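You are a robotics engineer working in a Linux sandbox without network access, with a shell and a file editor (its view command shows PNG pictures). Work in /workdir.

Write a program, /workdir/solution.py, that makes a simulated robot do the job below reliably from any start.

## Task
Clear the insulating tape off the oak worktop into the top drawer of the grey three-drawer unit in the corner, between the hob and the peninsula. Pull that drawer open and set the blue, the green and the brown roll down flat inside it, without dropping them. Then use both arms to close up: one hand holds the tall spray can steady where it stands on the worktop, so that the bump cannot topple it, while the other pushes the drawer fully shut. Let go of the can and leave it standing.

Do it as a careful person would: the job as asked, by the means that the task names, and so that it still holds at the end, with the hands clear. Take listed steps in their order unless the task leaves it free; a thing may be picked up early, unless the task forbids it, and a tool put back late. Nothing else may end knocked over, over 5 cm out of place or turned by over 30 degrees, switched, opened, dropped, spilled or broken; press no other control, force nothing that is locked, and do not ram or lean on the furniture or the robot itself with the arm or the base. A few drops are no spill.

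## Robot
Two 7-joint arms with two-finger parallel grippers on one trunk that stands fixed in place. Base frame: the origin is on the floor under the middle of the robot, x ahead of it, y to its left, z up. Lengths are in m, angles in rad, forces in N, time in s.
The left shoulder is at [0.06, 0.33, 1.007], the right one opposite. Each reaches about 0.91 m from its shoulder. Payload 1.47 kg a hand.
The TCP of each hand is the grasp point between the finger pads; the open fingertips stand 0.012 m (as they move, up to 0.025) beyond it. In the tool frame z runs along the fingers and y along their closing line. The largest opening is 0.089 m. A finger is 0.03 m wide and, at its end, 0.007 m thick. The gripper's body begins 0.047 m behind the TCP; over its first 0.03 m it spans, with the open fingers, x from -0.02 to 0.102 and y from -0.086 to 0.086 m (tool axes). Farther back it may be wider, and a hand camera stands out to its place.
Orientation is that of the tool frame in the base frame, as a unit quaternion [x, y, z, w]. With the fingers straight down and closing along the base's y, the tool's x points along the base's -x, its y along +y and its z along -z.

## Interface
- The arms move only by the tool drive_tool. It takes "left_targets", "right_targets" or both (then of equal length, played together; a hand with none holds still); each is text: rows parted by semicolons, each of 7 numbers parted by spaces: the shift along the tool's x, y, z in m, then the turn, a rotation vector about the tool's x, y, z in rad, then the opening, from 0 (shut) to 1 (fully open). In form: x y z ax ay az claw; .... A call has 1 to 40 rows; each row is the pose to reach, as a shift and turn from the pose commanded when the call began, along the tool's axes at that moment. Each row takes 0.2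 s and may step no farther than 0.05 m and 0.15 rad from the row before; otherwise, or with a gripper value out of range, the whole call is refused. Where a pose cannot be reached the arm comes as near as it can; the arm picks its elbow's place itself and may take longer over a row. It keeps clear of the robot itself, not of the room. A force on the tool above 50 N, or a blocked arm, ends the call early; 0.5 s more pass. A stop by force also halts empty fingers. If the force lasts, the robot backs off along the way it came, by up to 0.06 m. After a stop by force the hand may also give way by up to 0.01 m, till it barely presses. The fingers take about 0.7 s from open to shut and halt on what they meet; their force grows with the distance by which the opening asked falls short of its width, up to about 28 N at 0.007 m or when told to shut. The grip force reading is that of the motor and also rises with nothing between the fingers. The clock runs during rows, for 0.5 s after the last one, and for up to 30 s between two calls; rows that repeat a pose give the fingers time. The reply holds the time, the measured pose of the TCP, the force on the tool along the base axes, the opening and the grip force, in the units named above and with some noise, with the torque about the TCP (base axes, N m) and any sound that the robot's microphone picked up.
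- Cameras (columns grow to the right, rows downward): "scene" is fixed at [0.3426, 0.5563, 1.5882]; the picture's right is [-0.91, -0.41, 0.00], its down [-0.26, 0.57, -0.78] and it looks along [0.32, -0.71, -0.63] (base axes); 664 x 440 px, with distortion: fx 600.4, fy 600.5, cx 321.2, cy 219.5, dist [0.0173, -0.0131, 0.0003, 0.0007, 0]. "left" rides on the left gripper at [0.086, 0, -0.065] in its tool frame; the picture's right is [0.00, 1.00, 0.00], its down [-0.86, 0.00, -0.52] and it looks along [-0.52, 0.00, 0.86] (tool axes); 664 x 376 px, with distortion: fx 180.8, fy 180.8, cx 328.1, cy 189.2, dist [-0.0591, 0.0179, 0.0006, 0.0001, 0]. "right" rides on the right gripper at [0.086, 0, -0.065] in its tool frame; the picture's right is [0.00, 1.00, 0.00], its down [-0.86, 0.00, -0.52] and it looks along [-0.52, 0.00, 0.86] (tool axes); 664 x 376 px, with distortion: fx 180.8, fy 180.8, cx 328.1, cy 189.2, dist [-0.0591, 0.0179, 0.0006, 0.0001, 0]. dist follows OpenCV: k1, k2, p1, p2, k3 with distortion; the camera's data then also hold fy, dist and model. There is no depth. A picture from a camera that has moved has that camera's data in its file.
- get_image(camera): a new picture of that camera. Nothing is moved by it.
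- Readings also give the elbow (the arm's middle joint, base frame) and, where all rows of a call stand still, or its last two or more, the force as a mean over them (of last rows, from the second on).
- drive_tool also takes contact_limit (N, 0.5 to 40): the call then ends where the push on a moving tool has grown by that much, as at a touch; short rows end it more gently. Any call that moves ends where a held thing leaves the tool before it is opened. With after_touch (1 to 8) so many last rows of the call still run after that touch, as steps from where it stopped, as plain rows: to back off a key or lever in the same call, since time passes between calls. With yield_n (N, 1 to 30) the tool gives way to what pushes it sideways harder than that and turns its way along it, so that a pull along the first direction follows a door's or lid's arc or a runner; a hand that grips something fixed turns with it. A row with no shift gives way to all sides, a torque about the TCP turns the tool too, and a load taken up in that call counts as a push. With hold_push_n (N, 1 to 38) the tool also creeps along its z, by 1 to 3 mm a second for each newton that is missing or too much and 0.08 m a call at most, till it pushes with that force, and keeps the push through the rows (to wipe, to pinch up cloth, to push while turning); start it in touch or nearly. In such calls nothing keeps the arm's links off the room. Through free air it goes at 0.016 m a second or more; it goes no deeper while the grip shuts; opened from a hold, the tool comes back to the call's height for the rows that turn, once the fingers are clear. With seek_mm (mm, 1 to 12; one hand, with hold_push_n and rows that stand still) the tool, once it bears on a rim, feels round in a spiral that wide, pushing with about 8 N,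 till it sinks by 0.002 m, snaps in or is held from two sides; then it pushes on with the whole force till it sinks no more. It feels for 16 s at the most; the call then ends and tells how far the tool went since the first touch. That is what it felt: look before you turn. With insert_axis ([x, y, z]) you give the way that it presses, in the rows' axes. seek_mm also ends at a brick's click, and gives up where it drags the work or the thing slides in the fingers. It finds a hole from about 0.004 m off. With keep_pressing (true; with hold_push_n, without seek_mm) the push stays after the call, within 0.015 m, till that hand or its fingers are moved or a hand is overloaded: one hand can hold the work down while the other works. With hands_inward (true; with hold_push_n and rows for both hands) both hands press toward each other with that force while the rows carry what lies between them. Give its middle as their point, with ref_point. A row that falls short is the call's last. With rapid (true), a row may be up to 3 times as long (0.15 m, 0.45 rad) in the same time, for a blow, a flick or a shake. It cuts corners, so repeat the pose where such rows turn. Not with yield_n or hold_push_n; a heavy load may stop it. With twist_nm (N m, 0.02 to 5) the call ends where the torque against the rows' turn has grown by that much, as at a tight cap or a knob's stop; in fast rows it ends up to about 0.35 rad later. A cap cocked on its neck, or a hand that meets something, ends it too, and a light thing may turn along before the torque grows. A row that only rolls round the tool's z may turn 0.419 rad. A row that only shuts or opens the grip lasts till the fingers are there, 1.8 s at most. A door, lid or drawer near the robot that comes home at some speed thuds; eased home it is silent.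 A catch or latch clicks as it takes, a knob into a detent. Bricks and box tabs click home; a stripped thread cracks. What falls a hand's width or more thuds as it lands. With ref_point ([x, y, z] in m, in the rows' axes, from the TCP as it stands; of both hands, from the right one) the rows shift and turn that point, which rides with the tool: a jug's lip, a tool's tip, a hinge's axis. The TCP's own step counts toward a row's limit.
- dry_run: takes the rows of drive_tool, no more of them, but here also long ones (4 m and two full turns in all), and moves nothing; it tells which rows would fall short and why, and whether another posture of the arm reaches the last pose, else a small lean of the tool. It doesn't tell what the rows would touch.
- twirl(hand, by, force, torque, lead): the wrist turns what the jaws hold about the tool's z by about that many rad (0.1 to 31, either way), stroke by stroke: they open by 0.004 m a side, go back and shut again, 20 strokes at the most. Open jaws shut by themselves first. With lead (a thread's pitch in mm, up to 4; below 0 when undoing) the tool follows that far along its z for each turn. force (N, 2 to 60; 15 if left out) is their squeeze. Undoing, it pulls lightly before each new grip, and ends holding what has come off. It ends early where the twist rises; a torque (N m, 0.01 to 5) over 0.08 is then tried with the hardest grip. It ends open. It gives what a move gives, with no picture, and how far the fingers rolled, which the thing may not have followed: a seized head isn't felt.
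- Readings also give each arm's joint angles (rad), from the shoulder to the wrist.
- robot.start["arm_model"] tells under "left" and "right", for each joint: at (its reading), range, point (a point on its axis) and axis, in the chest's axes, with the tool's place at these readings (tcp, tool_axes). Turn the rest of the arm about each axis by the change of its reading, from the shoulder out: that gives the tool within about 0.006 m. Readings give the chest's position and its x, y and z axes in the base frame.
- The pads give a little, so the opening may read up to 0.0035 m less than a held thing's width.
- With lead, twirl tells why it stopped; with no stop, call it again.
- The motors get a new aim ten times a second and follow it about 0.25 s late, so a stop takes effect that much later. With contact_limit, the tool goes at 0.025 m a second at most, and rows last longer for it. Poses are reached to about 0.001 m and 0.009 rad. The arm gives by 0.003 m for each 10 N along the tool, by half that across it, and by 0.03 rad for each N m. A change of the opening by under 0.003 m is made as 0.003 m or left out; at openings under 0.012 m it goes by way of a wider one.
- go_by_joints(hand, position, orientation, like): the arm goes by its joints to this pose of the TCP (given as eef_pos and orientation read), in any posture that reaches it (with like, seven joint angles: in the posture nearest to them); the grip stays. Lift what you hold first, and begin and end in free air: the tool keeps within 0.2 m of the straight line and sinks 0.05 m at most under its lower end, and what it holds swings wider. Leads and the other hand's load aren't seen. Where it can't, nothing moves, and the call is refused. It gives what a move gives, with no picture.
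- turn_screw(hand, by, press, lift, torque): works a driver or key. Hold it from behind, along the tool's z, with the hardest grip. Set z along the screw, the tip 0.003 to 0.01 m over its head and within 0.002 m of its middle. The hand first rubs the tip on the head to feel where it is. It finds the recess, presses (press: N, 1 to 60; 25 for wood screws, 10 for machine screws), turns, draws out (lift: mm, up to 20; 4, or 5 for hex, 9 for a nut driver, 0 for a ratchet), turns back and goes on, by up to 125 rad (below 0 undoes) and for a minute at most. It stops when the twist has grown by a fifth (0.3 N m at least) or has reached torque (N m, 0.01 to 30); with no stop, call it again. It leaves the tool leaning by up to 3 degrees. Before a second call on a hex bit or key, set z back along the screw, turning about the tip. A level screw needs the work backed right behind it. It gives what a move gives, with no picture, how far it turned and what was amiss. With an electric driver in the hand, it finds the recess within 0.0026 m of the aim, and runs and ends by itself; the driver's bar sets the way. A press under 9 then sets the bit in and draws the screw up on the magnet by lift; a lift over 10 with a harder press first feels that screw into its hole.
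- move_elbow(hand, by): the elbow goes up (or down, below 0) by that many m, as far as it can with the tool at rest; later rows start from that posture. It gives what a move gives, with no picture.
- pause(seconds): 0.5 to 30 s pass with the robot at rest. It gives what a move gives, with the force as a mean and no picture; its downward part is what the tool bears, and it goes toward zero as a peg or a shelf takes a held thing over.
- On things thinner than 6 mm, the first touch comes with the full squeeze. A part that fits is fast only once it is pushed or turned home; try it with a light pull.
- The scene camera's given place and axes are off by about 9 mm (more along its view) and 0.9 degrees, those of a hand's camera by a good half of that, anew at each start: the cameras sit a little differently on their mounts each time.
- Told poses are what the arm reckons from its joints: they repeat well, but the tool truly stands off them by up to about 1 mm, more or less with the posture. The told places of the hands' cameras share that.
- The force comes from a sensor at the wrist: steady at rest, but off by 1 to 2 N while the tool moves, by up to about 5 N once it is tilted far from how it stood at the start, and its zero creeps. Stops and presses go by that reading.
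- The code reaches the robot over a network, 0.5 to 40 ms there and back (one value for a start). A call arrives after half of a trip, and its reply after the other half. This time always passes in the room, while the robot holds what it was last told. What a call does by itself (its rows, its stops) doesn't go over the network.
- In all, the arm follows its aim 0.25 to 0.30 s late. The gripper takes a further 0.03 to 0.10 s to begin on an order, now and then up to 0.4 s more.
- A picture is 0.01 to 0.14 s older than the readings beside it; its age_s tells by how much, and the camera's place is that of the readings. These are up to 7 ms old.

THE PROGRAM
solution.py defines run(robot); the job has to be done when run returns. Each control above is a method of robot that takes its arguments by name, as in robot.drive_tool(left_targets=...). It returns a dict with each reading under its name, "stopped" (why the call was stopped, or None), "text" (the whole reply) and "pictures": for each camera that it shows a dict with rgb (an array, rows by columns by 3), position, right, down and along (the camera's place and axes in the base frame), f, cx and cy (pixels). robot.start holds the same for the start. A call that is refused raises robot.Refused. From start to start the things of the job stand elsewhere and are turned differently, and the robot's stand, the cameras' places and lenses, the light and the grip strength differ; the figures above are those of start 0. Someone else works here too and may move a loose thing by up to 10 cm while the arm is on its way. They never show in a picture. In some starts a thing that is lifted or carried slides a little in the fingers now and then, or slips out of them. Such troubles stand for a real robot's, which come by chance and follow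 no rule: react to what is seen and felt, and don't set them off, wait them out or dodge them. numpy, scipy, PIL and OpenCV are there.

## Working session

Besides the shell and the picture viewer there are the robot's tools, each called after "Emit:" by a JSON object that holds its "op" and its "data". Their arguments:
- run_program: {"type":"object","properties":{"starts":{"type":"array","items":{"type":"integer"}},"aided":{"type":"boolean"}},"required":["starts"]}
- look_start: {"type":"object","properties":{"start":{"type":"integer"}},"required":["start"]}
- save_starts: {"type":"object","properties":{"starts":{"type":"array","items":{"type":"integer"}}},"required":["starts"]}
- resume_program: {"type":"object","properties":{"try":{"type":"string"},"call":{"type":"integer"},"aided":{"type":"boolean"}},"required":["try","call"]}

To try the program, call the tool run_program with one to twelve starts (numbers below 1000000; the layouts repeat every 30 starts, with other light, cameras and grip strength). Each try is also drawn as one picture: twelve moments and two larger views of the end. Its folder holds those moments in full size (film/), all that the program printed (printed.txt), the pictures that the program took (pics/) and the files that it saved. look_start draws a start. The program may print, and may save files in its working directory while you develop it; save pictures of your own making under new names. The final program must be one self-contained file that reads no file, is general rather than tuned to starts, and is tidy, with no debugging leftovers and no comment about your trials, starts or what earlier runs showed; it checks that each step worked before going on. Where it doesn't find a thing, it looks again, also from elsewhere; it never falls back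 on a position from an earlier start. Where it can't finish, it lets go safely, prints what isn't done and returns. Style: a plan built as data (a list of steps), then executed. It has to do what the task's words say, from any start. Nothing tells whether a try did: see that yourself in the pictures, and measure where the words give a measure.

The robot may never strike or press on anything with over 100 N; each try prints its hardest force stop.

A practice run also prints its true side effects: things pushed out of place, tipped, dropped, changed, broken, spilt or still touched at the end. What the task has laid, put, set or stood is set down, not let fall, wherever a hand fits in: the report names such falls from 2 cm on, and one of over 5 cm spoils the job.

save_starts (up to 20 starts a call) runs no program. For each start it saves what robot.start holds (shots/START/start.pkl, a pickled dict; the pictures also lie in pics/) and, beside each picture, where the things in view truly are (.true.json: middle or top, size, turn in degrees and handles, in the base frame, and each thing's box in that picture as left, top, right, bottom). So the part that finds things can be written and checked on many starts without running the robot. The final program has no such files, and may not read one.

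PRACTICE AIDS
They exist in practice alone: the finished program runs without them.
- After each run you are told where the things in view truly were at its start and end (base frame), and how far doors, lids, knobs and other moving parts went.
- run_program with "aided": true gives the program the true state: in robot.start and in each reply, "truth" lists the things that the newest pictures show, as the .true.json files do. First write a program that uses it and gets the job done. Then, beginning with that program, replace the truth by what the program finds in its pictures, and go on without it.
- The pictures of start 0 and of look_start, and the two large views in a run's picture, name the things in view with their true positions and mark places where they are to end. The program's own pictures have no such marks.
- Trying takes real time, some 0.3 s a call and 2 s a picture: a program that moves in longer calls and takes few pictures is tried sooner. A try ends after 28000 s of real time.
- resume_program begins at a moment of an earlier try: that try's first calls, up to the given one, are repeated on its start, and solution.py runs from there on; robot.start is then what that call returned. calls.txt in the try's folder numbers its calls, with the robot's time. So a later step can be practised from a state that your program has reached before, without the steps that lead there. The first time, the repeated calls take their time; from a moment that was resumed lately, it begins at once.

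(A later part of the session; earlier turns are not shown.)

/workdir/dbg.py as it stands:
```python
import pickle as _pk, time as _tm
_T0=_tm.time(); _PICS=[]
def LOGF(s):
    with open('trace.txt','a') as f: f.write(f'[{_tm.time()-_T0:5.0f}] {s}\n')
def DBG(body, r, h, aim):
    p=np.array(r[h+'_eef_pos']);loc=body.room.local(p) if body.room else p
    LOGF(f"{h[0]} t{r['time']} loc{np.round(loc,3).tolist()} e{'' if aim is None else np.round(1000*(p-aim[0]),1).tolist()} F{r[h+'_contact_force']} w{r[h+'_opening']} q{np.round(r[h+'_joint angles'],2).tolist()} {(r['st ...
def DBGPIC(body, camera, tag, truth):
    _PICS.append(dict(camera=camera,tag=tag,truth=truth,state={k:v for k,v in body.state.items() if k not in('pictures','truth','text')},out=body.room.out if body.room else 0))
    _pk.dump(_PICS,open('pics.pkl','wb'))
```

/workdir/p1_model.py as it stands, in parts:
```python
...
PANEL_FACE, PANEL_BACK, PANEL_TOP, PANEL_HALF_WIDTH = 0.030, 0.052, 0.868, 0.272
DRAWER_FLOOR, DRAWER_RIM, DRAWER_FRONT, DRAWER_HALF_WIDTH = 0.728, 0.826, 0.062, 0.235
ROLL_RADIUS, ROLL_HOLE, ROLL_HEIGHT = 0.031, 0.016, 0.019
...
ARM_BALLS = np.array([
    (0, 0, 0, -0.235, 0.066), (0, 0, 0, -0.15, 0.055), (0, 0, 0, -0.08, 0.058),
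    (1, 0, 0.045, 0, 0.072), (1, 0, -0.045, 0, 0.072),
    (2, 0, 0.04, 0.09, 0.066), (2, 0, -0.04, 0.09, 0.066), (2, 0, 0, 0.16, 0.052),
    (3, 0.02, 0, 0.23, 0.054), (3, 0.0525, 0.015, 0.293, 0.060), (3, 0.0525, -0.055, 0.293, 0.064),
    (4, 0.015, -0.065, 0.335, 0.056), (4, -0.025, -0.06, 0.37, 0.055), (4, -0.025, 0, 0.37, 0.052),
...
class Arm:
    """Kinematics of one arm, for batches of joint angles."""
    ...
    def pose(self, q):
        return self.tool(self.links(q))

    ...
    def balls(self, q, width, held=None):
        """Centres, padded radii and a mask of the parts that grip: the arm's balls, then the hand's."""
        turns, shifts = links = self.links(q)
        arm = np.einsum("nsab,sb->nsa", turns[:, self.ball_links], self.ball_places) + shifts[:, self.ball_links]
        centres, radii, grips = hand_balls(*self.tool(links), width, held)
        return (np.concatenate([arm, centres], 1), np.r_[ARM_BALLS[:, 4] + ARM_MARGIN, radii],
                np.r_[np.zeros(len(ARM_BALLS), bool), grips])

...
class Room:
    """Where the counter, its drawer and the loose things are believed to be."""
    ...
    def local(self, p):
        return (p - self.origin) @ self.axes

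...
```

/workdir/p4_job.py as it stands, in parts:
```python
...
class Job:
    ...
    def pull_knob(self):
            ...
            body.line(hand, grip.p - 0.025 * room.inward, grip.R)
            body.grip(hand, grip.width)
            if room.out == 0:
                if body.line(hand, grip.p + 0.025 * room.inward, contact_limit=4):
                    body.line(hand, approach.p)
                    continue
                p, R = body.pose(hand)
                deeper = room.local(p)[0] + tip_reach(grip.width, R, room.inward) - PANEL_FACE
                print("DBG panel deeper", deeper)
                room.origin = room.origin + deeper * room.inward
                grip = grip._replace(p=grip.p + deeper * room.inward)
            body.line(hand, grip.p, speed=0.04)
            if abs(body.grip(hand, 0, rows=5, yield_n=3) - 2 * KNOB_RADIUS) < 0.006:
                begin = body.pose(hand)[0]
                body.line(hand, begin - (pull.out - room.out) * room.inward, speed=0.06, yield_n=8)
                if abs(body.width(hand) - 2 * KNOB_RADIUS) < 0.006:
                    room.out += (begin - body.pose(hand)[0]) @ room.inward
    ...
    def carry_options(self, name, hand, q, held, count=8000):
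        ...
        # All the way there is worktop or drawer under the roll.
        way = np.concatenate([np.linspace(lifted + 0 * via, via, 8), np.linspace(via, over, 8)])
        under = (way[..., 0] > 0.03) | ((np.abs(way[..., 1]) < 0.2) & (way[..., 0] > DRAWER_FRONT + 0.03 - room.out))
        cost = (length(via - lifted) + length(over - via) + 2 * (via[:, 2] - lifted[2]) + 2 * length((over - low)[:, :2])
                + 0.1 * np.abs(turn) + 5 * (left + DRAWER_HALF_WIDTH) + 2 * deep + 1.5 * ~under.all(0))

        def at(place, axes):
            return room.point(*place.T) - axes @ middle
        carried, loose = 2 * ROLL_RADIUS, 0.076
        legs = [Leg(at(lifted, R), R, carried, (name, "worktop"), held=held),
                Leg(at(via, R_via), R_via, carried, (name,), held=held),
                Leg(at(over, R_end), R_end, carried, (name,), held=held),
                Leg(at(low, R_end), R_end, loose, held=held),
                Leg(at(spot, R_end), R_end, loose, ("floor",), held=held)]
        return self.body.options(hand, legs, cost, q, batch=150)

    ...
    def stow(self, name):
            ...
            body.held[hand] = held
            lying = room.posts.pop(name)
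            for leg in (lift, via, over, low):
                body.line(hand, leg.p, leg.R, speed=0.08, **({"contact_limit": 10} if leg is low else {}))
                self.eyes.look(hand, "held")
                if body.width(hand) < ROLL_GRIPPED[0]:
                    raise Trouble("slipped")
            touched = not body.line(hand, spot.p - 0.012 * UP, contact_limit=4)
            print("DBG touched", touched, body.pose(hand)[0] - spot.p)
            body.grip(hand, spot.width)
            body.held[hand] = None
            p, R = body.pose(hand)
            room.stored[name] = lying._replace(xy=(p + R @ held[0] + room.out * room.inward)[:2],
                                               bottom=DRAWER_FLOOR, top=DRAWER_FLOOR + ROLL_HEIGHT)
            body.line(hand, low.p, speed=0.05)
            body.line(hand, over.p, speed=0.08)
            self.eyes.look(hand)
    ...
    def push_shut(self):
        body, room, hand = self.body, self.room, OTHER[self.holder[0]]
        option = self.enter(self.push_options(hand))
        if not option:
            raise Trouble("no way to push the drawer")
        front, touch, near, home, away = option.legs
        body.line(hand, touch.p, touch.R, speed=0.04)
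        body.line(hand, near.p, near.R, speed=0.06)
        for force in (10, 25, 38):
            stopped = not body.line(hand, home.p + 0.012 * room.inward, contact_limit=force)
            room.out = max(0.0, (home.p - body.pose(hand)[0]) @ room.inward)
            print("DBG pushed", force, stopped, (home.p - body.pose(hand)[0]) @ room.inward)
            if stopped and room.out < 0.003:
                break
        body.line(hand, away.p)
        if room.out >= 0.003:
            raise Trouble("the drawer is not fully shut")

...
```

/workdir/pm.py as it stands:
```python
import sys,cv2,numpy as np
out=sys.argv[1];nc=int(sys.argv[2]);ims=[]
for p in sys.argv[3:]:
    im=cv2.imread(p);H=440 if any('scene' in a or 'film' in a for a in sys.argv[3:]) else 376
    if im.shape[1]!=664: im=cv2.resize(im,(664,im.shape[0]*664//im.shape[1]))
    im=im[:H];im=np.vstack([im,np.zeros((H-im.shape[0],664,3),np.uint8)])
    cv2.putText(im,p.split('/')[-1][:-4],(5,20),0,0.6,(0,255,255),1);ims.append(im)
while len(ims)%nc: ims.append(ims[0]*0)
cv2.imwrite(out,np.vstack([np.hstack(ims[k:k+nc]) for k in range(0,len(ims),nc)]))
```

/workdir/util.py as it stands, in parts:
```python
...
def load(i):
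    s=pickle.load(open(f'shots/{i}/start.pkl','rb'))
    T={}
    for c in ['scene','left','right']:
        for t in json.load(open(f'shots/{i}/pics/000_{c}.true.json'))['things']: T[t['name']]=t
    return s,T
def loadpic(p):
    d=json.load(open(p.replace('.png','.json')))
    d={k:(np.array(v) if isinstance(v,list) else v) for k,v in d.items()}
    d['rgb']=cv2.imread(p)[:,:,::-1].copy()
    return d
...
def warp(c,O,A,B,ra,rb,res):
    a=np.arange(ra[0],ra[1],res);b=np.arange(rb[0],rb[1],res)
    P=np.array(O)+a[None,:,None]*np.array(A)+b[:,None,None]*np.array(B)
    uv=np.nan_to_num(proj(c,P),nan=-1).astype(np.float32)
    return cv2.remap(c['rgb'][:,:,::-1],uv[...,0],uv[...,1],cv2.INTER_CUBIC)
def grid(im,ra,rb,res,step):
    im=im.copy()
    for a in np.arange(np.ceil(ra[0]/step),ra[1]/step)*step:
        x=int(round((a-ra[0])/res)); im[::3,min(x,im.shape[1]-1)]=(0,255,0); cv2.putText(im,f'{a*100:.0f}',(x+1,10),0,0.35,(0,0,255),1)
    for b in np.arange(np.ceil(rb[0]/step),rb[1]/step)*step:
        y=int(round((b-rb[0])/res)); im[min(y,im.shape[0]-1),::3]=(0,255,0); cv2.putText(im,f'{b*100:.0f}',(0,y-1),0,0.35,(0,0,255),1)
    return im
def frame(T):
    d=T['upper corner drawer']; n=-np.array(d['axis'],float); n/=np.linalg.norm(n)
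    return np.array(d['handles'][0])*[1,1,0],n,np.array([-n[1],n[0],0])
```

View /workdir/runs/008_start13/film.png

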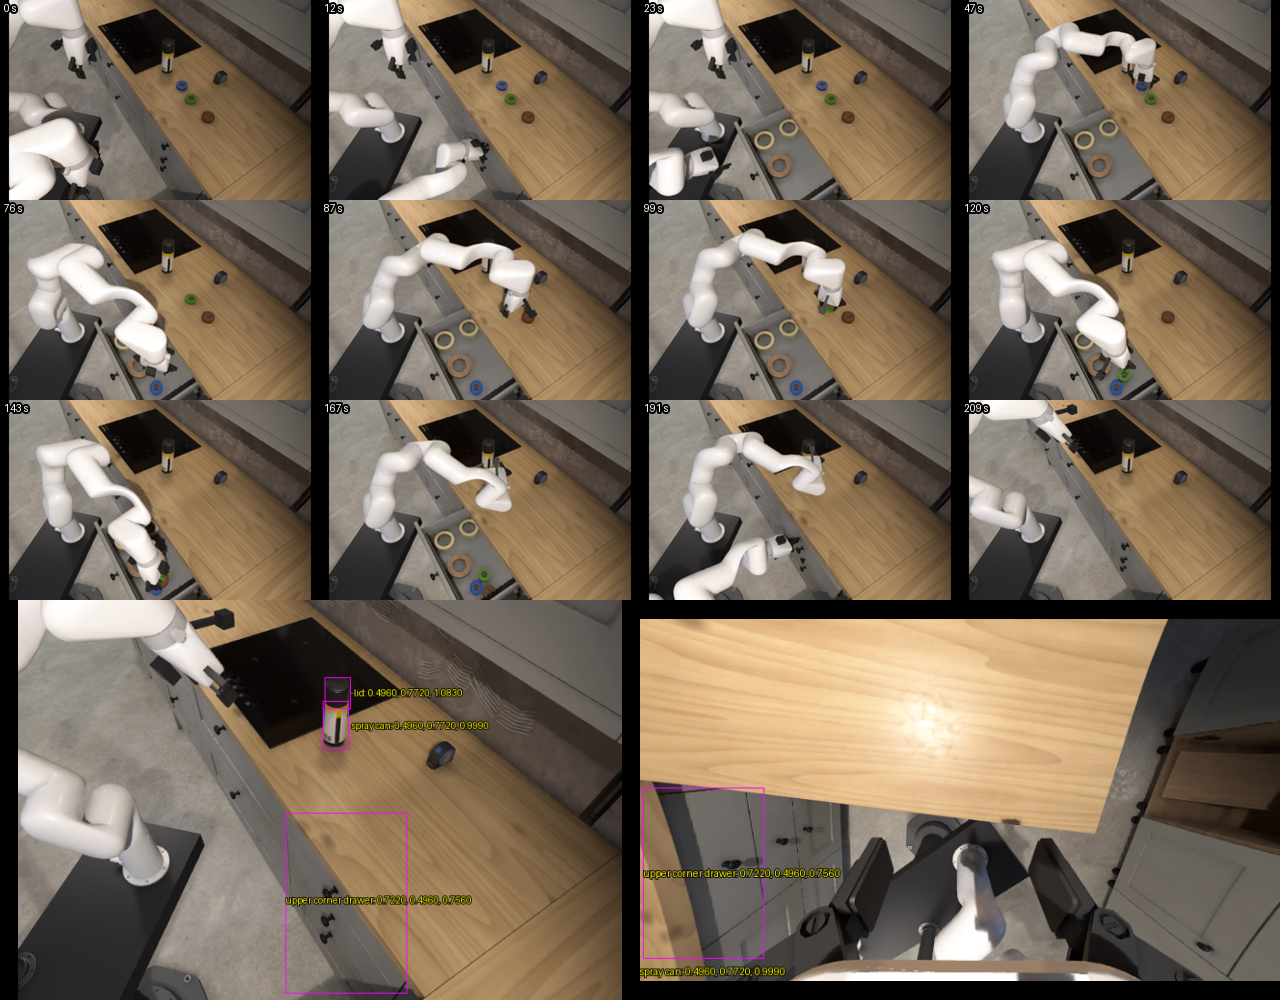

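View /workdir/runs/008_start22/film.png

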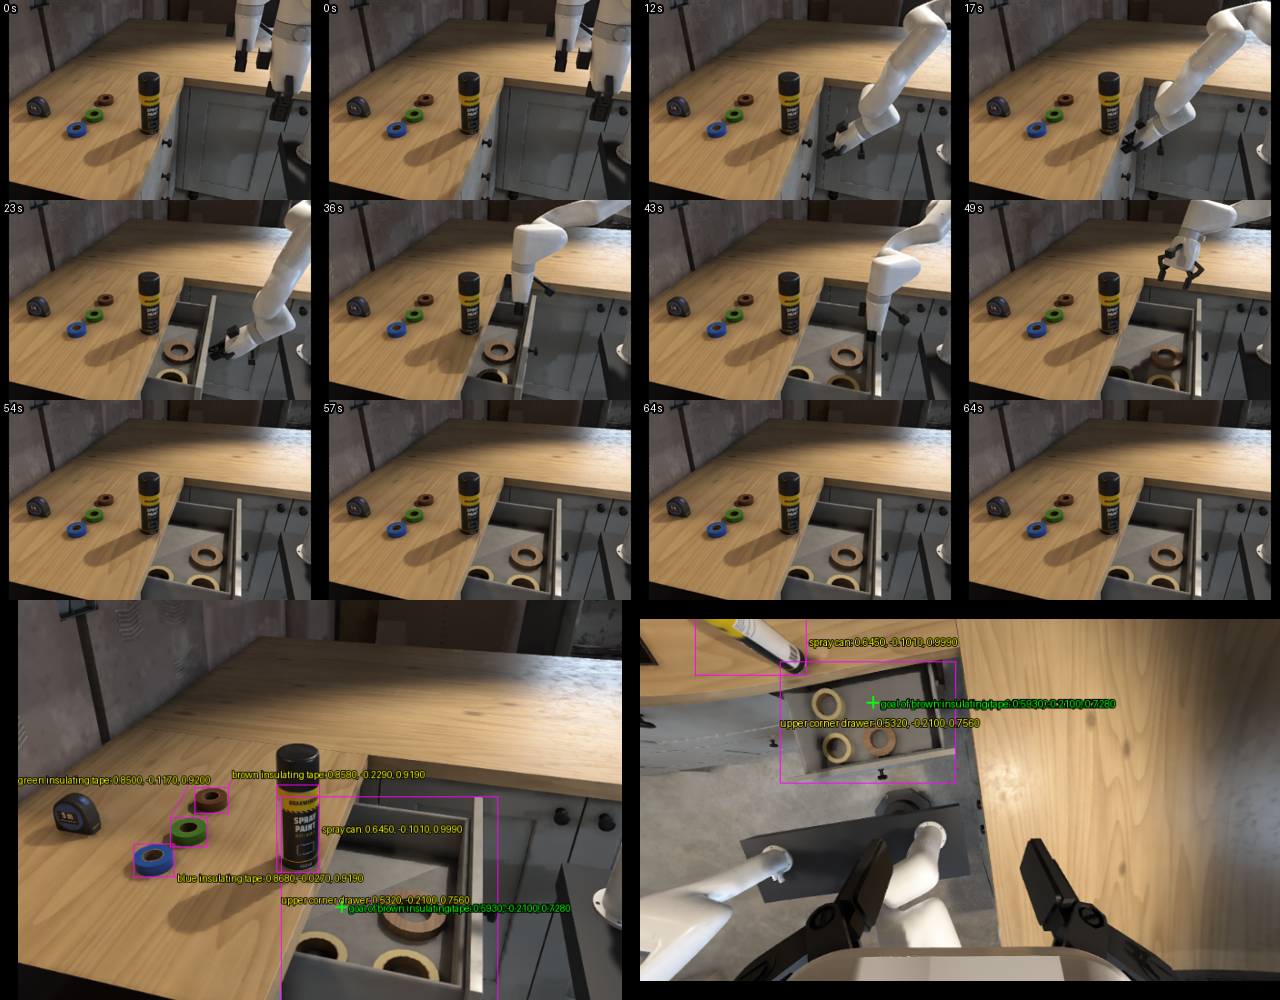

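```bash
cd /workdir; cat > t2.py <<'E'
exec(open('p1_model.py').read())
from util import *
import pickle,sys
s,T=load(13)
O,n,l=frame(T)
room=Room(O,np.arctan2(n[1],n[0]));room.out=0.283
arm=Arm(s,'left')
P=pickle.load(open('runs/008_start13/pics.pkl','rb'))
for k,p in enumerate(P):
    if p['tag']=='held':
        st=p['state'];q=np.array([st['left_joint angles']])
        pp,R=arm.pose(q); 
        c,r,g=arm.balls(q,0.061)
        loc=room.local(c[0]); 
        if room.local(pp[0])[2]<0.8:
            print(k,room.local(pp[0]).round(3),'tool axes in counter frame\n',(room.axes.T@R[0]).round(2),st['left_contact_force'],st['left_wrist_torque'])
            o=np.argsort(loc[:,1]-r)[:12]
            for i in o: print('  ',i-len(ARM_BALLS),loc[i].round(3),r[i].round(3),(loc[i,1]-r[i]).round(3))
            print([(t['name'],room.local(np.array(t['centre'])).round(3)) for t in p['truth'] if 'centre' in t])
E
python t2.py; ls runs/008_start13/pics | grep png | tr '\n' ' '
```

```text
13 [-0.13  -0.139  0.783] tool axes in counter frame
 [[ 0.74  0.67  0.05]
 [ 0.67 -0.74  0.04]
 [ 0.06  0.   -1.  ]] [0.0, 0.3, -0.4] [-0.05, -0.02, -0.01]
   -1 [-0.108 -0.177  0.945] 0.03 -0.207
   -5 [-0.142 -0.148  1.04 ] 0.057 -0.205
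   30 [-0.091 -0.188  0.847] 0.015 -0.203
   -4 [-0.14  -0.147  1.   ] 0.053 -0.2
   17 [-0.169 -0.186  0.895] 0.013 -0.199
   -3 [-0.138 -0.145  0.965] 0.053 -0.198
   16 [-0.168 -0.185  0.867] 0.013 -0.198
   31 [-0.098 -0.182  0.862] 0.013 -0.195
   18 [-0.168 -0.172  0.881] 0.022 -0.194
   5 [-0.113 -0.179  0.838] 0.015 -0.194
   12 [-0.128 -0.152  0.903] 0.042 -0.194
   29 [-0.098 -0.178  0.825] 0.015 -0.193
[('upper corner drawer', array([-0.068, -0.   ,  0.756])), ('blue insulating tape', array([-0.129, -0.139,  0.767])), ('green insulating tape', array([0.229, 0.099, 0.919])), ('brown insulating tape', array([ 0.231, -0.034,  0.919])), ('spray can', array([0.25 , 0.355, 0.999])), ('roll of oak edging', array([-0.146, -0.006,  0.739])), ('roll of masking tape', array([-0.149,  0.156,  0.741])), ('roll of masking tape', array([0.003, 0.154, 0.741])), ('narrow peninsula cupboard door', array([-0.246, -0.359,  0.511])), ('medium corner drawer', array([ 0.215, -0.   ,  0.577]))]
23 [-0.064 -0.107  0.783] tool axes in counter frame
 [[-0.92 -0.39  0.1 ]
 [-0.39  0.92  0.04]
 [-0.11 -0.   -0.99]] [-0.3, -0.2, -0.4] [0.02, -0.05, 0.0]
   41 [-0.046 -0.169  0.846] 0.015 -0.184
   -5 [-0.09  -0.118  1.039] 0.057 -0.175
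   19 [-0.152 -0.144  0.845] 0.029 -0.173
   42 [-0.051 -0.16   0.861] 0.013 -0.173
   40 [-0.048 -0.156  0.824] 0.015 -0.171
   -4 [-0.086 -0.116  0.999] 0.053 -0.169
   -3 [-0.082 -0.115  0.964] 0.053 -0.168
   6 [-0.063 -0.153  0.837] 0.015 -0.168
   8 [-0.064 -0.132  0.872] 0.034 -0.166
   0 [-0.058 -0.14   0.849] 0.026 -0.166
   11 [-0.071 -0.123  0.902] 0.042 -0.165
   39 [-0.052 -0.144  0.809] 0.016 -0.16
[('upper corner drawer', array([-0.068, -0.   ,  0.756])), ('blue insulating tape', array([-0.129, -0.139,  0.738])), ('green insulating tape', array([-0.064, -0.108,  0.767])), ('brown insulating tape', array([ 0.231, -0.034,  0.919])), ('spray can', array([0.25 , 0.355, 0.999])), ('roll of oak edging', array([-0.146, -0.006,  0.739])), ('roll of masking tape', array([0.003, 0.154, 0.741])), ('roll of masking tape', array([-0.149,  0.156,  0.741])), ('medium corner drawer', array([ 0.215, -0.   ,  0.577]))]
33 [-0.089 -0.187  0.786] tool axes in counter frame
 [[-0.53  0.83  0.18]
 [ 0.79  0.56 -0.27]
 [-0.32 -0.   -0.95]] [-5.5, 4.1, 3.6] [-0.14, 0.02, -0.18]
   32 [-0.108 -0.22   0.774] 0.006 -0.226
   35 [-0.113 -0.215  0.785] 0.009 -0.224
   14 [-0.084 -0.211  0.886] 0.013 -0.224
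   37 [-0.119 -0.211  0.799] 0.011 -0.222
   41 [-0.153 -0.205  0.847] 0.015 -0.22
   40 [-0.139 -0.205  0.826] 0.015 -0.22
   4 [-0.128 -0.204  0.843] 0.015 -0.219
   39 [-0.126 -0.202  0.811] 0.016 -0.218
   18 [-0.083 -0.196  0.897] 0.022 -0.218
   33 [-0.115 -0.211  0.77 ] 0.006 -0.217
   15 [-0.089 -0.204  0.913] 0.013 -0.217
   16 [-0.069 -0.201  0.886] 0.013 -0.214
[('upper corner drawer', array([-0.068, -0.   ,  0.756])), ('blue insulating tape', array([-0.129, -0.139,  0.738])), ('green insulating tape', array([-0.064, -0.108,  0.738])), ('brown insulating tape', array([-0.088, -0.189,  0.768])), ('spray can', array([0.25 , 0.355, 0.999])), ('roll of oak edging', array([-0.146, -0.006,  0.739])), ('roll of masking tape', array([-0.149,  0.156,  0.741])), ('narrow peninsula cupboard door', array([-0.246, -0.359,  0.511])), ('medium corner drawer', array([ 0.215, -0.   ,  0.577]))]
000_left.png 000_right.png 000_scene.png 001_scene.png 002_left.png 003_right.png 006_right.png 023_right.png 024_scene.png 025_left.png 026_right.png 032_left.png 036_left.png 039_left.png 042_left.png 044_left.png 047_left.png 053_left.png 054_scene.png 055_left.png 056_right.png 064_left.png 068_left.png 071_left.png 074_left.png 076_left.png 079_left.png 085_left.png 086_scene.png 087_left.png 088_right.png 092_left.png 095_left.png 099_left.png 101_left.png 104_left.png 107_left.png 112_left.png 113_scene.png 114_left.png 115_right.png 122_left.png 125_left.png 127_left.png 148_scene.png 149_left.png 150_right.png 
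```

```bash
cd /workdir; cat > t3.py <<'E'
from util import *
s,T=load(13)
O,n,l=frame(T)
out=[]
for f in ['023_right','076_left']:
  c=loadpic(f'runs/008_start13/pics/{f}.png')
  row=[]
  for z in (0.728,0.826):
    ra=(-0.33,0.33);rb=(-0.08,0.32)
    im=warp(c,O+[0,0,z],-l,-n,ra,rb,0.001)
    row.append(grid(cv2.convertScaleAbs(im,alpha=1.5),ra,rb,0.001,0.05))
  out.append(np.hstack(row))
cv2.imwrite('v/a.png',np.vstack(out))
E
python t3.py; python pm.py v/b.png 2 runs/008_start13/pics/{023_right,104_left,107_left,112_left}.png
```

```text
(no output)
```

View /workdir/v/a.png

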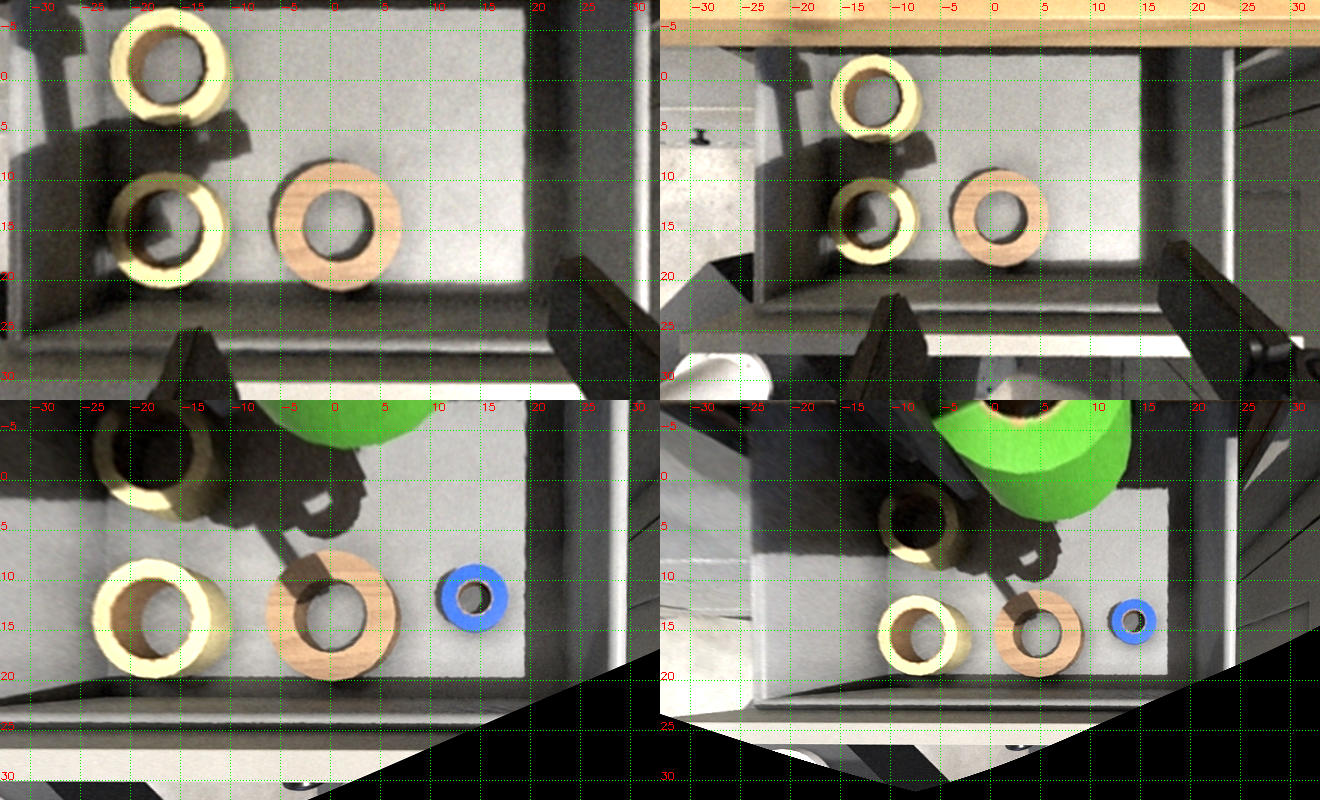

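View /workdir/v/b.png

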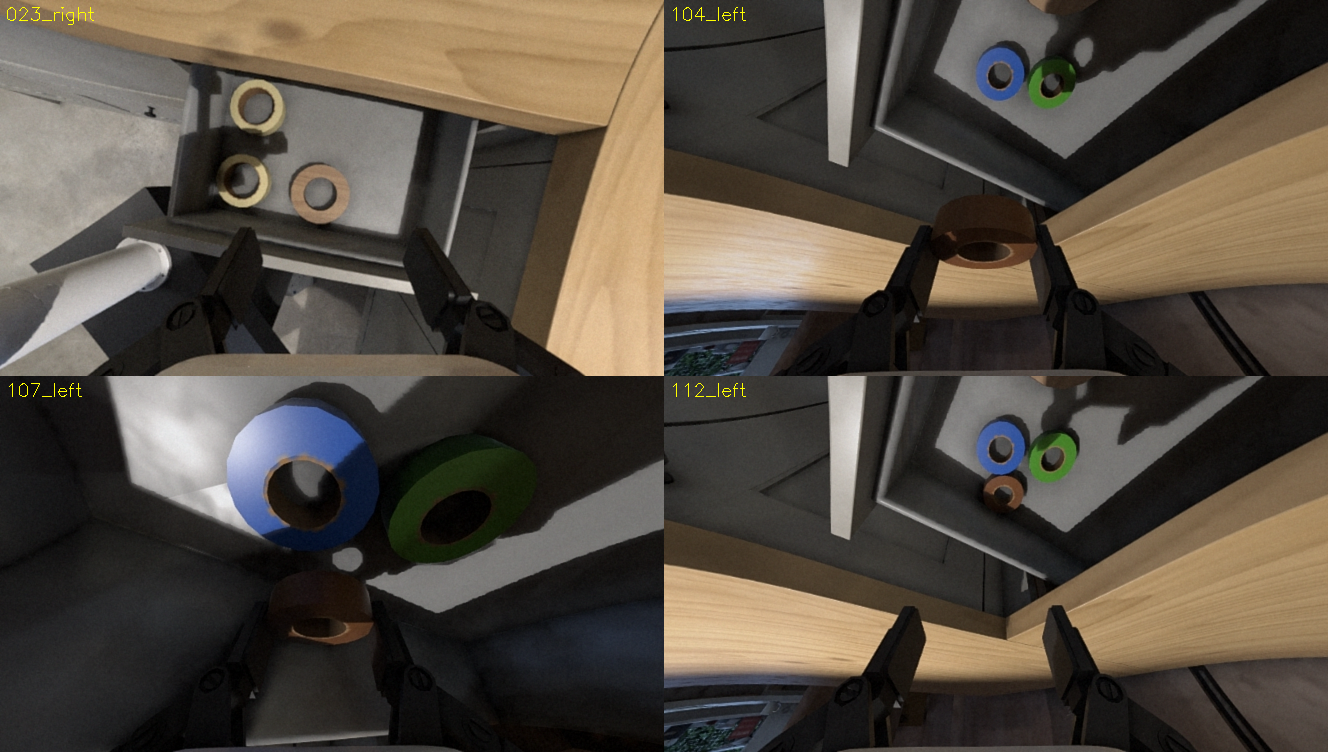

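```bash
cd /workdir; sed -i 's/0.728, 0.826, 0.062, 0.235/0.728, 0.826, 0.062, 0.222/' p1_model.py; sed -i 's/print("DBG panel deeper", deeper)/LOGF(f"panel deeper {deeper}")/; s/print("DBG touched", touched, body.pose(hand)\[0\] - spot.p)/LOGF(f"touched {touched} {body.pose(hand)[0] - spot.p}")/; s/print("DBG pushed", force, stopped, (home.p - body.pose(hand)\[0\]) @ room.inward)/LOGF(f"pushed {force} {stopped} {(home.p - body.pose(hand)[0]) @ room.inward}")/; s/carried, loose = 2 \* ROLL_RADIUS, 0.076/carried, loose = 2 * ROLL_RADIUS, 0.071/' p4_job.py; cat p1_model.py dbg.py p2_motion.py p3_truth.py p4_job.py > solution.py; grep -n DBG solution.py
```

```text
297:def DBG(body, r, h, aim):
300:def DBGPIC(body, camera, tag, truth):
481:        DBG(self, reply, hand, aim)
519:            print("DBG refused", refusal)
549:            DBGPIC(self.body, camera, tag, self.truth)
796:                print("DBG moved", name, shift)
802:                print("DBG missed", name, down, body.width(hand))
809:                print("DBG no carry")
858:                print("DBG moved can", shift)
```

Emit:
{"op": "run_program", "data": {"starts": [3,6,7,9,11,12,14,15,19,20,21,25], "aided": true}}

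```text
start 3: the program ran to its end; ended at 225 s after 141 calls; force stops 0; side effects: none; picture: runs/009_start3/film.png
truly, at the start (base frame, m): upper corner drawer middle [0.722, 0.355, 0.756], slid to 0.0 (shut 0.0, open 0.42); blue insulating tape middle [0.614, 0.538, 0.919], turned -118.0 degrees; green insulating tape middle [0.687, 0.46, 0.919], turned 176.0 degrees; brown insulating tape middle [0.754, 0.344, 0.919], turned 92.0 degrees; spray can middle [0.563, 0.685, 0.999], turned 67.0 degrees; lid middle [0.563, 0.685, 1.083], turned 67.0 degrees; hob zone four key middle [0.194, 0.725, 0.915], slid to -0.0 (shut 0.0, open 0.002)
truly, at the end (base frame, m): upper corner drawer middle [0.722, 0.355, 0.756], slid to 0.0 (shut 0.0, open 0.42); spray can middle [0.563, 0.685, 0.999], turned 68.0 degrees; lid middle [0.563, 0.685, 1.083], turned 68.0 degrees
truly, parts that move: upper corner drawer slides from 0 (shut) to 420 (open) mm: 0 at the start, 0 to 283.4 on the way, 0 at the end; hob zone four key slides from 0 (shut) to 2 (open) mm: -0 at the start, -0 to -0 on the way, -0 at the end; medium corner drawer slides from 0 (shut) to 420 (open) mm: 0 at the start, 0 to 0 on the way, 0 at the end; hob zone three key slides from 0 (shut) to 2 (open) mm: -0 at the start, -0 to -0 on the way, -0 at the end; narrow peninsula cupboard door turns from 0 (shut) to 88 (open) degrees: 0 at the start, 0 to 0 on the way, 0 at the end
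DBG missed blue True 0.0889
Done.

start 6: the program ran to its end; ended at 199 s after 133 calls; force stops 0; side effects: none; picture: runs/009_start6/film.png
truly, at the start (base frame, m): upper corner drawer middle [0.687, 0.39, 0.756], slid to 0.0 (shut 0.0, open 0.42); blue insulating tape middle [0.566, 0.581, 0.919], turned -49.0 degrees; green insulating tape middle [0.626, 0.505, 0.919], turned -51.0 degrees; brown insulating tape middle [0.73, 0.398, 0.919], turned -127.0 degrees; spray can middle [0.552, 0.698, 0.999], turned -148.0 degrees; lid middle [0.552, 0.698, 1.083], turned -148.0 degrees
truly, at the end (base frame, m): upper corner drawer middle [0.507, 0.21, 0.756], slid to 0.254 (shut 0.0, open 0.42); blue insulating tape middle [0.601, 0.08, 0.738], turned -156.0 degrees; upper corner drawer top [0.551, 0.254, 0.728], turned -45.0 degrees; green insulating tape middle [0.529, 0.041, 0.738], turned 66.0 degrees; brown insulating tape middle [0.728, 0.4, 0.92], turned -127.0 degrees; tape measure middle [0.786, 0.645, 0.943], turned -135.0 degrees; roll of masking tape middle [0.449, 0.37, 0.741], turned 129.0 degrees
truly, parts that move: upper corner drawer slides from 0 (shut) to 420 (open) mm: 0 at the start, 0 to 254 on the way, 254 at the end; medium corner drawer slides from 0 (shut) to 420 (open) mm: 0 at the start, 0 to 0 on the way, 0 at the end; narrow peninsula cupboard door turns from 0 (shut) to 88 (open) degrees: 0 at the start, 0 to 0 on the way, 0 at the end; hob zone four key slides from 0 (shut) to 2 (open) mm: -0 at the start, -0 to -0 on the way, -0 at the end
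DBG no carry
DBG no carry
DBG no carry
DBG no carry
DBG no carry
Stopped: the brown roll could not be picked up. Not done: set the brown roll in the drawer; hold the spray can; push the drawer shut; let go of the can; draw both hands back.

start 7: the program ran to its end; ended at 224 s after 143 calls; force stops 0; side effects: none; picture: runs/009_start7/film.png
truly, at the start (base frame, m): upper corner drawer middle [0.722, 0.425, 0.756], slid to 0.0 (shut 0.0, open 0.42); blue insulating tape middle [0.612, 0.619, 0.919], turned -18.0 degrees; green insulating tape middle [0.66, 0.523, 0.919], turned 52.0 degrees; brown insulating tape middle [0.75, 0.425, 0.919], turned -73.0 degrees; spray can middle [0.432, 0.658, 0.999], turned 146.0 degrees; lid middle [0.432, 0.658, 1.083], turned 146.0 degrees
truly, at the end (base frame, m): upper corner drawer middle [0.722, 0.425, 0.756], slid to 0.0 (shut 0.0, open 0.42); spray can middle [0.432, 0.658, 0.999], turned 145.0 degrees; lid middle [0.432, 0.658, 1.083], turned 145.0 degrees
truly, parts that move: upper corner drawer slides from 0 (shut) to 420 (open) mm: 0 at the start, 0 to 283.5 on the way, 0 at the end; medium corner drawer slides from 0 (shut) to 420 (open) mm: 0 at the start, 0 to 0 on the way, 0 at the end; narrow peninsula cupboard door turns from 0 (shut) to 88 (open) degrees: 0 at the start, 0 to 0 on the way, 0 at the end; hob zone four key slides from 0 (shut) to 2 (open) mm: -0 at the start, -0 to -0 on the way, -0 at the end; hob zone three key slides from 0 (shut) to 2 (open) mm: -0 at the start, -0 to -0 on the way, -0 at the end
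DBG missed brown True 0.0887
Done.

start 9: the program ran to its end; ended at 205 s after 127 calls; force stops 0; side effects: none; picture: runs/009_start9/film.png
truly, at the start (base frame, m): upper corner drawer middle [0.793, 0.425, 0.756], slid to 0.0 (shut 0.0, open 0.42); blue insulating tape middle [0.651, 0.591, 0.919], turned 43.0 degrees; green insulating tape middle [0.745, 0.526, 0.919], turned -70.0 degrees; brown insulating tape middle [0.851, 0.405, 0.919], turned 84.0 degrees; spray can middle [0.486, 0.619, 0.999], turned 91.0 degrees; lid middle [0.486, 0.619, 1.083], turned 91.0 degrees; hob zone four key middle [0.265, 0.795, 0.915], slid to -0.0 (shut 0.0, open 0.002)
truly, at the end (base frame, m): upper corner drawer middle [0.793, 0.425, 0.756], slid to 0.0 (shut 0.0, open 0.42); spray can middle [0.486, 0.619, 0.999], turned 91.0 degrees; lid middle [0.486, 0.619, 1.083], turned 91.0 degrees
truly, parts that move: upper corner drawer slides from 0 (shut) to 420 (open) mm: 0 at the start, 0 to 283.5 on the way, 0 at the end; hob zone four key slides from 0 (shut) to 2 (open) mm: -0 at the start, -0 to -0 on the way, -0 at the end; medium corner drawer slides from 0 (shut) to 420 (open) mm: 0 at the start, 0 to 0 on the way, 0 at the end; narrow peninsula cupboard door turns from 0 (shut) to 88 (open) degrees: 0 at the start, 0 to 0 on the way, 0 at the end; hob zone three key slides from 0 (shut) to 2 (open) mm: -0 at the start, -0 to -0 on the way, -0 at the end; hob zone two key slides from 0 (shut) to 2 (open) mm: -0 at the start, -0 to -0 on the way, -0 at the end; hob zone one key slides from 0 (shut) to 2 (open) mm: -0 at the start, -0 to -0 on the way, -0 at the end
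Done.

start 11: the program ran to its end; ended at 243 s after 142 calls; force stops 0; side effects: none; picture: runs/009_start11/film.png
truly, at the start (base frame, m): upper corner drawer middle [0.811, -0.26, 0.756], slid to 0.0 (shut 0.0, open 0.42); blue insulating tape middle [0.836, -0.035, 0.919], turned -77.0 degrees; green insulating tape middle [0.843, -0.161, 0.92], turned -23.0 degrees; brown insulating tape middle [0.85, -0.31, 0.919], turned 180.0 degrees; spray can middle [0.648, 0.074, 0.999], turned -15.0 degrees; lid middle [0.648, 0.074, 1.083], turned -15.0 degrees
truly, at the end (base frame, m): upper corner drawer middle [0.811, -0.26, 0.756], slid to 0.0 (shut 0.0, open 0.42); spray can middle [0.648, 0.074, 0.999], turned -14.0 degrees
truly, parts that move: upper corner drawer slides from 0 (shut) to 420 (open) mm: 0 at the start, 0 to 279.3 on the way, 0 at the end; hob zone four key slides from 0 (shut) to 2 (open) mm: -0 at the start, -0 to -0 on the way, -0 at the end; hob zone three key slides from 0 (shut) to 2 (open) mm: -0 at the start, -0 to -0 on the way, -0 at the end; medium corner drawer slides from 0 (shut) to 420 (open) mm: 0 at the start, 0 to 0 on the way, 0 at the end; narrow peninsula cupboard door turns from 0 (shut) to 88 (open) degrees: 0 at the start, 0 to 0 on the way, 0 at the end; hob zone two key slides from 0 (shut) to 2 (open) mm: -0 at the start, -0 to -0 on the way, -0 at the end; hob zone one key slides from 0 (shut) to 2 (open) mm: -0 at the start, -0 to -0 on the way, -0 at the end
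DBG refused it found no way there; nothing moved
Done.

start 12: the program ran to its end; ended at 222 s after 139 calls; force stops 0; side effects: none; picture: runs/009_start12/film.png
truly, at the start (base frame, m): upper corner drawer middle [0.758, 0.39, 0.756], slid to 0.0 (shut 0.0, open 0.42); blue insulating tape middle [0.626, 0.555, 0.919], turned -135.0 degrees; green insulating tape middle [0.72, 0.504, 0.919], turned 59.0 degrees; brown insulating tape middle [0.795, 0.399, 0.919], turned -84.0 degrees; spray can middle [0.635, 0.673, 0.999], turned 155.0 degrees; lid middle [0.635, 0.673, 1.083], turned 155.0 degrees; hob zone four key middle [0.23, 0.76, 0.915], slid to -0.0 (shut 0.0, open 0.002); hob zone three key middle [0.194, 0.796, 0.915], slid to -0.0 (shut 0.0, open 0.002)
truly, at the end (base frame, m): upper corner drawer middle [0.758, 0.39, 0.756], slid to -0.0 (shut 0.0, open 0.42); spray can middle [0.634, 0.673, 0.999], turned 155.0 degrees; lid middle [0.634, 0.673, 1.083], turned 155.0 degrees
truly, parts that move: upper corner drawer slides from 0 (shut) to 420 (open) mm: 0 at the start, 0 to 283.9 on the way, -0 at the end; hob zone four key slides from 0 (shut) to 2 (open) mm: -0 at the start, -0 to -0 on the way, -0 at the end; hob zone three key slides from 0 (shut) to 2 (open) mm: -0 at the start, -0 to -0 on the way, -0 at the end; medium corner drawer slides from 0 (shut) to 420 (open) mm: 0 at the start, 0 to 0 on the way, 0 at the end; narrow peninsula cupboard door turns from 0 (shut) to 88 (open) degrees: 0 at the start, 0 to 0 on the way, 0 at the end
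DBG refused it found no way there; nothing moved
DBG missed blue True 0.0887
Done.

start 14: the program ran to its end; ended at 225 s after 133 calls; force stops 0; side effects: none; picture: runs/009_start14/film.png
truly, at the start (base frame, m): upper corner drawer middle [0.762, -0.26, 0.756], slid to 0.0 (shut 0.0, open 0.42); blue insulating tape middle [0.806, -0.058, 0.919], turned -133.0 degrees; green insulating tape middle [0.809, -0.178, 0.92], turned -30.0 degrees; brown insulating tape middle [0.782, -0.31, 0.919], turned -180.0 degrees; spray can middle [0.681, 0.054, 0.999], turned 25.0 degrees; lid middle [0.681, 0.054, 1.083], turned 25.0 degrees
truly, at the end (base frame, m): upper corner drawer middle [0.762, -0.26, 0.756], slid to 0.0 (shut 0.0, open 0.42); spray can middle [0.681, 0.054, 0.999], turned 25.0 degrees
truly, parts that move: upper corner drawer slides from 0 (shut) to 420 (open) mm: 0 at the start, 0 to 280.2 on the way, 0 at the end; hob zone four key slides from 0 (shut) to 2 (open) mm: -0 at the start, -0 to -0 on the way, -0 at the end; hob zone three key slides from 0 (shut) to 2 (open) mm: -0 at the start, -0 to -0 on the way, -0 at the end; medium corner drawer slides from 0 (shut) to 420 (open) mm: 0 at the start, 0 to 0 on the way, 0 at the end; narrow peninsula cupboard door turns from 0 (shut) to 88 (open) degrees: 0 at the start, 0 to 0 on the way, 0 at the end; hob zone two key slides from 0 (shut) to 2 (open) mm: -0 at the start, -0 to -0 on the way, -0 at the end; hob zone one key slides from 0 (shut) to 2 (open) mm: -0 at the start, -0 to -0 on the way, -0 at the end
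Done.

start 15: the program ran to its end; ended at 210 s after 124 calls; force stops 0; side effects: none; picture: runs/009_start15/film.png
truly, at the start (base frame, m): upper corner drawer middle [0.758, 0.461, 0.756], slid to 0.0 (shut 0.0, open 0.42); blue insulating tape middle [0.648, 0.649, 0.919], turned -135.0 degrees; green insulating tape middle [0.725, 0.576, 0.92], turned -46.0 degrees; brown insulating tape middle [0.81, 0.452, 0.919], turned 144.0 degrees; spray can middle [0.539, 0.716, 0.999], turned -127.0 degrees; lid middle [0.539, 0.716, 1.083], turned -127.0 degrees
truly, at the end (base frame, m): upper corner drawer middle [0.758, 0.461, 0.756], slid to 0.0 (shut 0.0, open 0.42); spray can middle [0.539, 0.716, 0.999], turned -128.0 degrees; lid middle [0.539, 0.716, 1.083], turned -128.0 degrees
truly, parts that move: upper corner drawer slides from 0 (shut) to 420 (open) mm: 0 at the start, 0 to 283.4 on the way, 0 at the end; medium corner drawer slides from 0 (shut) to 420 (open) mm: 0 at the start, 0 to 0 on the way, 0 at the end; narrow peninsula cupboard door turns from 0 (shut) to 88 (open) degrees: 0 at the start, 0 to 0 on the way, 0 at the end; hob zone four key slides from 0 (shut) to 2 (open) mm: -0 at the start, -0 to -0 on the way, -0 at the end; hob zone three key slides from 0 (shut) to 2 (open) mm: -0 at the start, -0 to -0 on the way, -0 at the end
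Done.

start 19: the program ran to its end; ended at 236 s after 135 calls; force stops 0; side effects: none; picture: runs/009_start19/film.png
truly, at the start (base frame, m): upper corner drawer middle [0.761, -0.26, 0.756], slid to 0.0 (shut 0.0, open 0.42); blue insulating tape middle [0.818, -0.044, 0.919], turned 50.0 degrees; green insulating tape middle [0.801, -0.149, 0.919], turned 76.0 degrees; brown insulating tape middle [0.814, -0.3, 0.919], turned 130.0 degrees; spray can middle [0.709, 0.09, 0.999], turned 15.0 degrees; lid middle [0.709, 0.09, 1.083], turned 15.0 degrees
truly, at the end (base frame, m): upper corner drawer middle [0.761, -0.26, 0.756], slid to 0.0 (shut 0.0, open 0.42); spray can middle [0.709, 0.09, 0.999], turned 15.0 degrees
truly, parts that move: upper corner drawer slides from 0 (shut) to 420 (open) mm: 0 at the start, 0 to 280 on the way, 0 at the end; hob zone four key slides from 0 (shut) to 2 (open) mm: -0 at the start, -0 to -0 on the way, -0 at the end; medium corner drawer slides from 0 (shut) to 420 (open) mm: 0 at the start, 0 to 0 on the way, 0 at the end; narrow peninsula cupboard door turns from 0 (shut) to 88 (open) degrees: 0 at the start, 0 to 0 on the way, 0 at the end; hob zone three key slides from 0 (shut) to 2 (open) mm: -0 at the start, -0 to -0 on the way, -0 at the end; hob zone two key slides from 0 (shut) to 2 (open) mm: -0 at the start, -0 to -0 on the way, -0 at the end
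Done.

start 20: the program ran to its end; ended at 225 s after 138 calls; force stops 0; side effects: none; picture: runs/009_start20/film.png
truly, at the start (base frame, m): upper corner drawer middle [0.811, -0.16, 0.756], slid to 0.0 (shut 0.0, open 0.42); blue insulating tape middle [0.848, 0.058, 0.919], turned 50.0 degrees; green insulating tape middle [0.831, -0.098, 0.919], turned 5.0 degrees; brown insulating tape middle [0.837, -0.214, 0.919], turned 71.0 degrees; spray can middle [0.656, 0.228, 0.999], turned -98.0 degrees; lid middle [0.656, 0.228, 1.083], turned -98.0 degrees
truly, at the end (base frame, m): upper corner drawer middle [0.811, -0.16, 0.756], slid to 0.0 (shut 0.0, open 0.42); spray can middle [0.656, 0.228, 0.999], turned -98.0 degrees
truly, parts that move: upper corner drawer slides from 0 (shut) to 420 (open) mm: 0 at the start, 0 to 279.8 on the way, 0 at the end; medium corner drawer slides from 0 (shut) to 420 (open) mm: 0 at the start, 0 to 0 on the way, 0 at the end; narrow peninsula cupboard door turns from 0 (shut) to 88 (open) degrees: 0 at the start, 0 to 0 on the way, 0 at the end; hob zone four key slides from 0 (shut) to 2 (open) mm: -0 at the start, -0 to -0 on the way, -0 at the end; hob zone three key slides from 0 (shut) to 2 (open) mm: -0 at the start, -0 to -0 on the way, -0 at the end; hob zone two key slides from 0 (shut) to 2 (open) mm: -0 at the start, -0 to -0 on the way, -0 at the end; hob zone one key slides from 0 (shut) to 2 (open) mm: -0 at the start, -0 to -0 on the way, -0 at the end
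Done.

start 21: the program ran to its end; ended at 228 s after 138 calls; force stops 0; side effects: none; picture: runs/009_start21/film.png
truly, at the start (base frame, m): upper corner drawer middle [0.761, -0.26, 0.756], slid to 0.0 (shut 0.0, open 0.42); blue insulating tape middle [0.813, -0.045, 0.919], turned 85.0 degrees; green insulating tape middle [0.784, -0.143, 0.919], turned 163.0 degrees; brown insulating tape middle [0.809, -0.328, 0.919], turned -178.0 degrees; spray can middle [0.779, 0.102, 0.999], turned -169.0 degrees; lid middle [0.779, 0.102, 1.083], turned -169.0 degrees
truly, at the end (base frame, m): upper corner drawer middle [0.761, -0.26, 0.756], slid to -0.0 (shut 0.0, open 0.42); spray can middle [0.779, 0.102, 0.999], turned -169.0 degrees
truly, parts that move: upper corner drawer slides from 0 (shut) to 420 (open) mm: 0 at the start, 0 to 279.5 on the way, -0 at the end; hob zone four key slides from 0 (shut) to 2 (open) mm: -0 at the start, -0 to -0 on the way, -0 at the end; hob zone three key slides from 0 (shut) to 2 (open) mm: -0 at the start, -0 to -0 on the way, -0 at the end; hob zone two key slides from 0 (shut) to 2 (open) mm: -0 at the start, -0 to -0 on the way, -0 at the end; hob zone one key slides from 0 (shut) to 2 (open) mm: -0 at the start, -0 to -0 on the way, -0 at the end; medium corner drawer slides from 0 (shut) to 420 (open) mm: 0 at the start, 0 to 0 on the way, 0 at the end; narrow peninsula cupboard door turns from 0 (shut) to 88 (open) degrees: 0 at the start, 0 to 0 on the way, 0 at the end
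Done.

start 25: the program ran to its end; ended at 237 s after 139 calls; force stops 0; side effects: none; picture: runs/009_start25/film.png
truly, at the start (base frame, m): upper corner drawer middle [0.762, -0.26, 0.756], slid to 0.0 (shut 0.0, open 0.42); blue insulating tape middle [0.82, -0.058, 0.919], turned 106.0 degrees; green insulating tape middle [0.801, -0.157, 0.919], turned -70.0 degrees; brown insulating tape middle [0.817, -0.316, 0.919], turned -33.0 degrees; spray can middle [0.69, 0.108, 0.999], turned 33.0 degrees; lid middle [0.69, 0.108, 1.083], turned 33.0 degrees
truly, at the end (base frame, m): upper corner drawer middle [0.762, -0.26, 0.756], slid to 0.0 (shut 0.0, open 0.42); spray can middle [0.69, 0.108, 0.999], turned 33.0 degrees
truly, parts that move: upper corner drawer slides from 0 (shut) to 420 (open) mm: 0 at the start, 0 to 279.1 on the way, 0 at the end; medium corner drawer slides from 0 (shut) to 420 (open) mm: 0 at the start, 0 to 0 on the way, 0 at the end; narrow peninsula cupboard door turns from 0 (shut) to 88 (open) degrees: 0 at the start, 0 to 0 on the way, 0 at the end; hob zone four key slides from 0 (shut) to 2 (open) mm: -0 at the start, -0 to -0 on the way, -0 at the end; hob zone three key slides from 0 (shut) to 2 (open) mm: -0 at the start, -0 to -0 on the way, -0 at the end; hob zone two key slides from 0 (shut) to 2 (open) mm: -0 at the start, -0 to -0 on the way, -0 at the end; hob zone one key slides from 0 (shut) to 2 (open) mm: -0 at the start, -0 to -0 on the way, -0 at the end
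Done.
```

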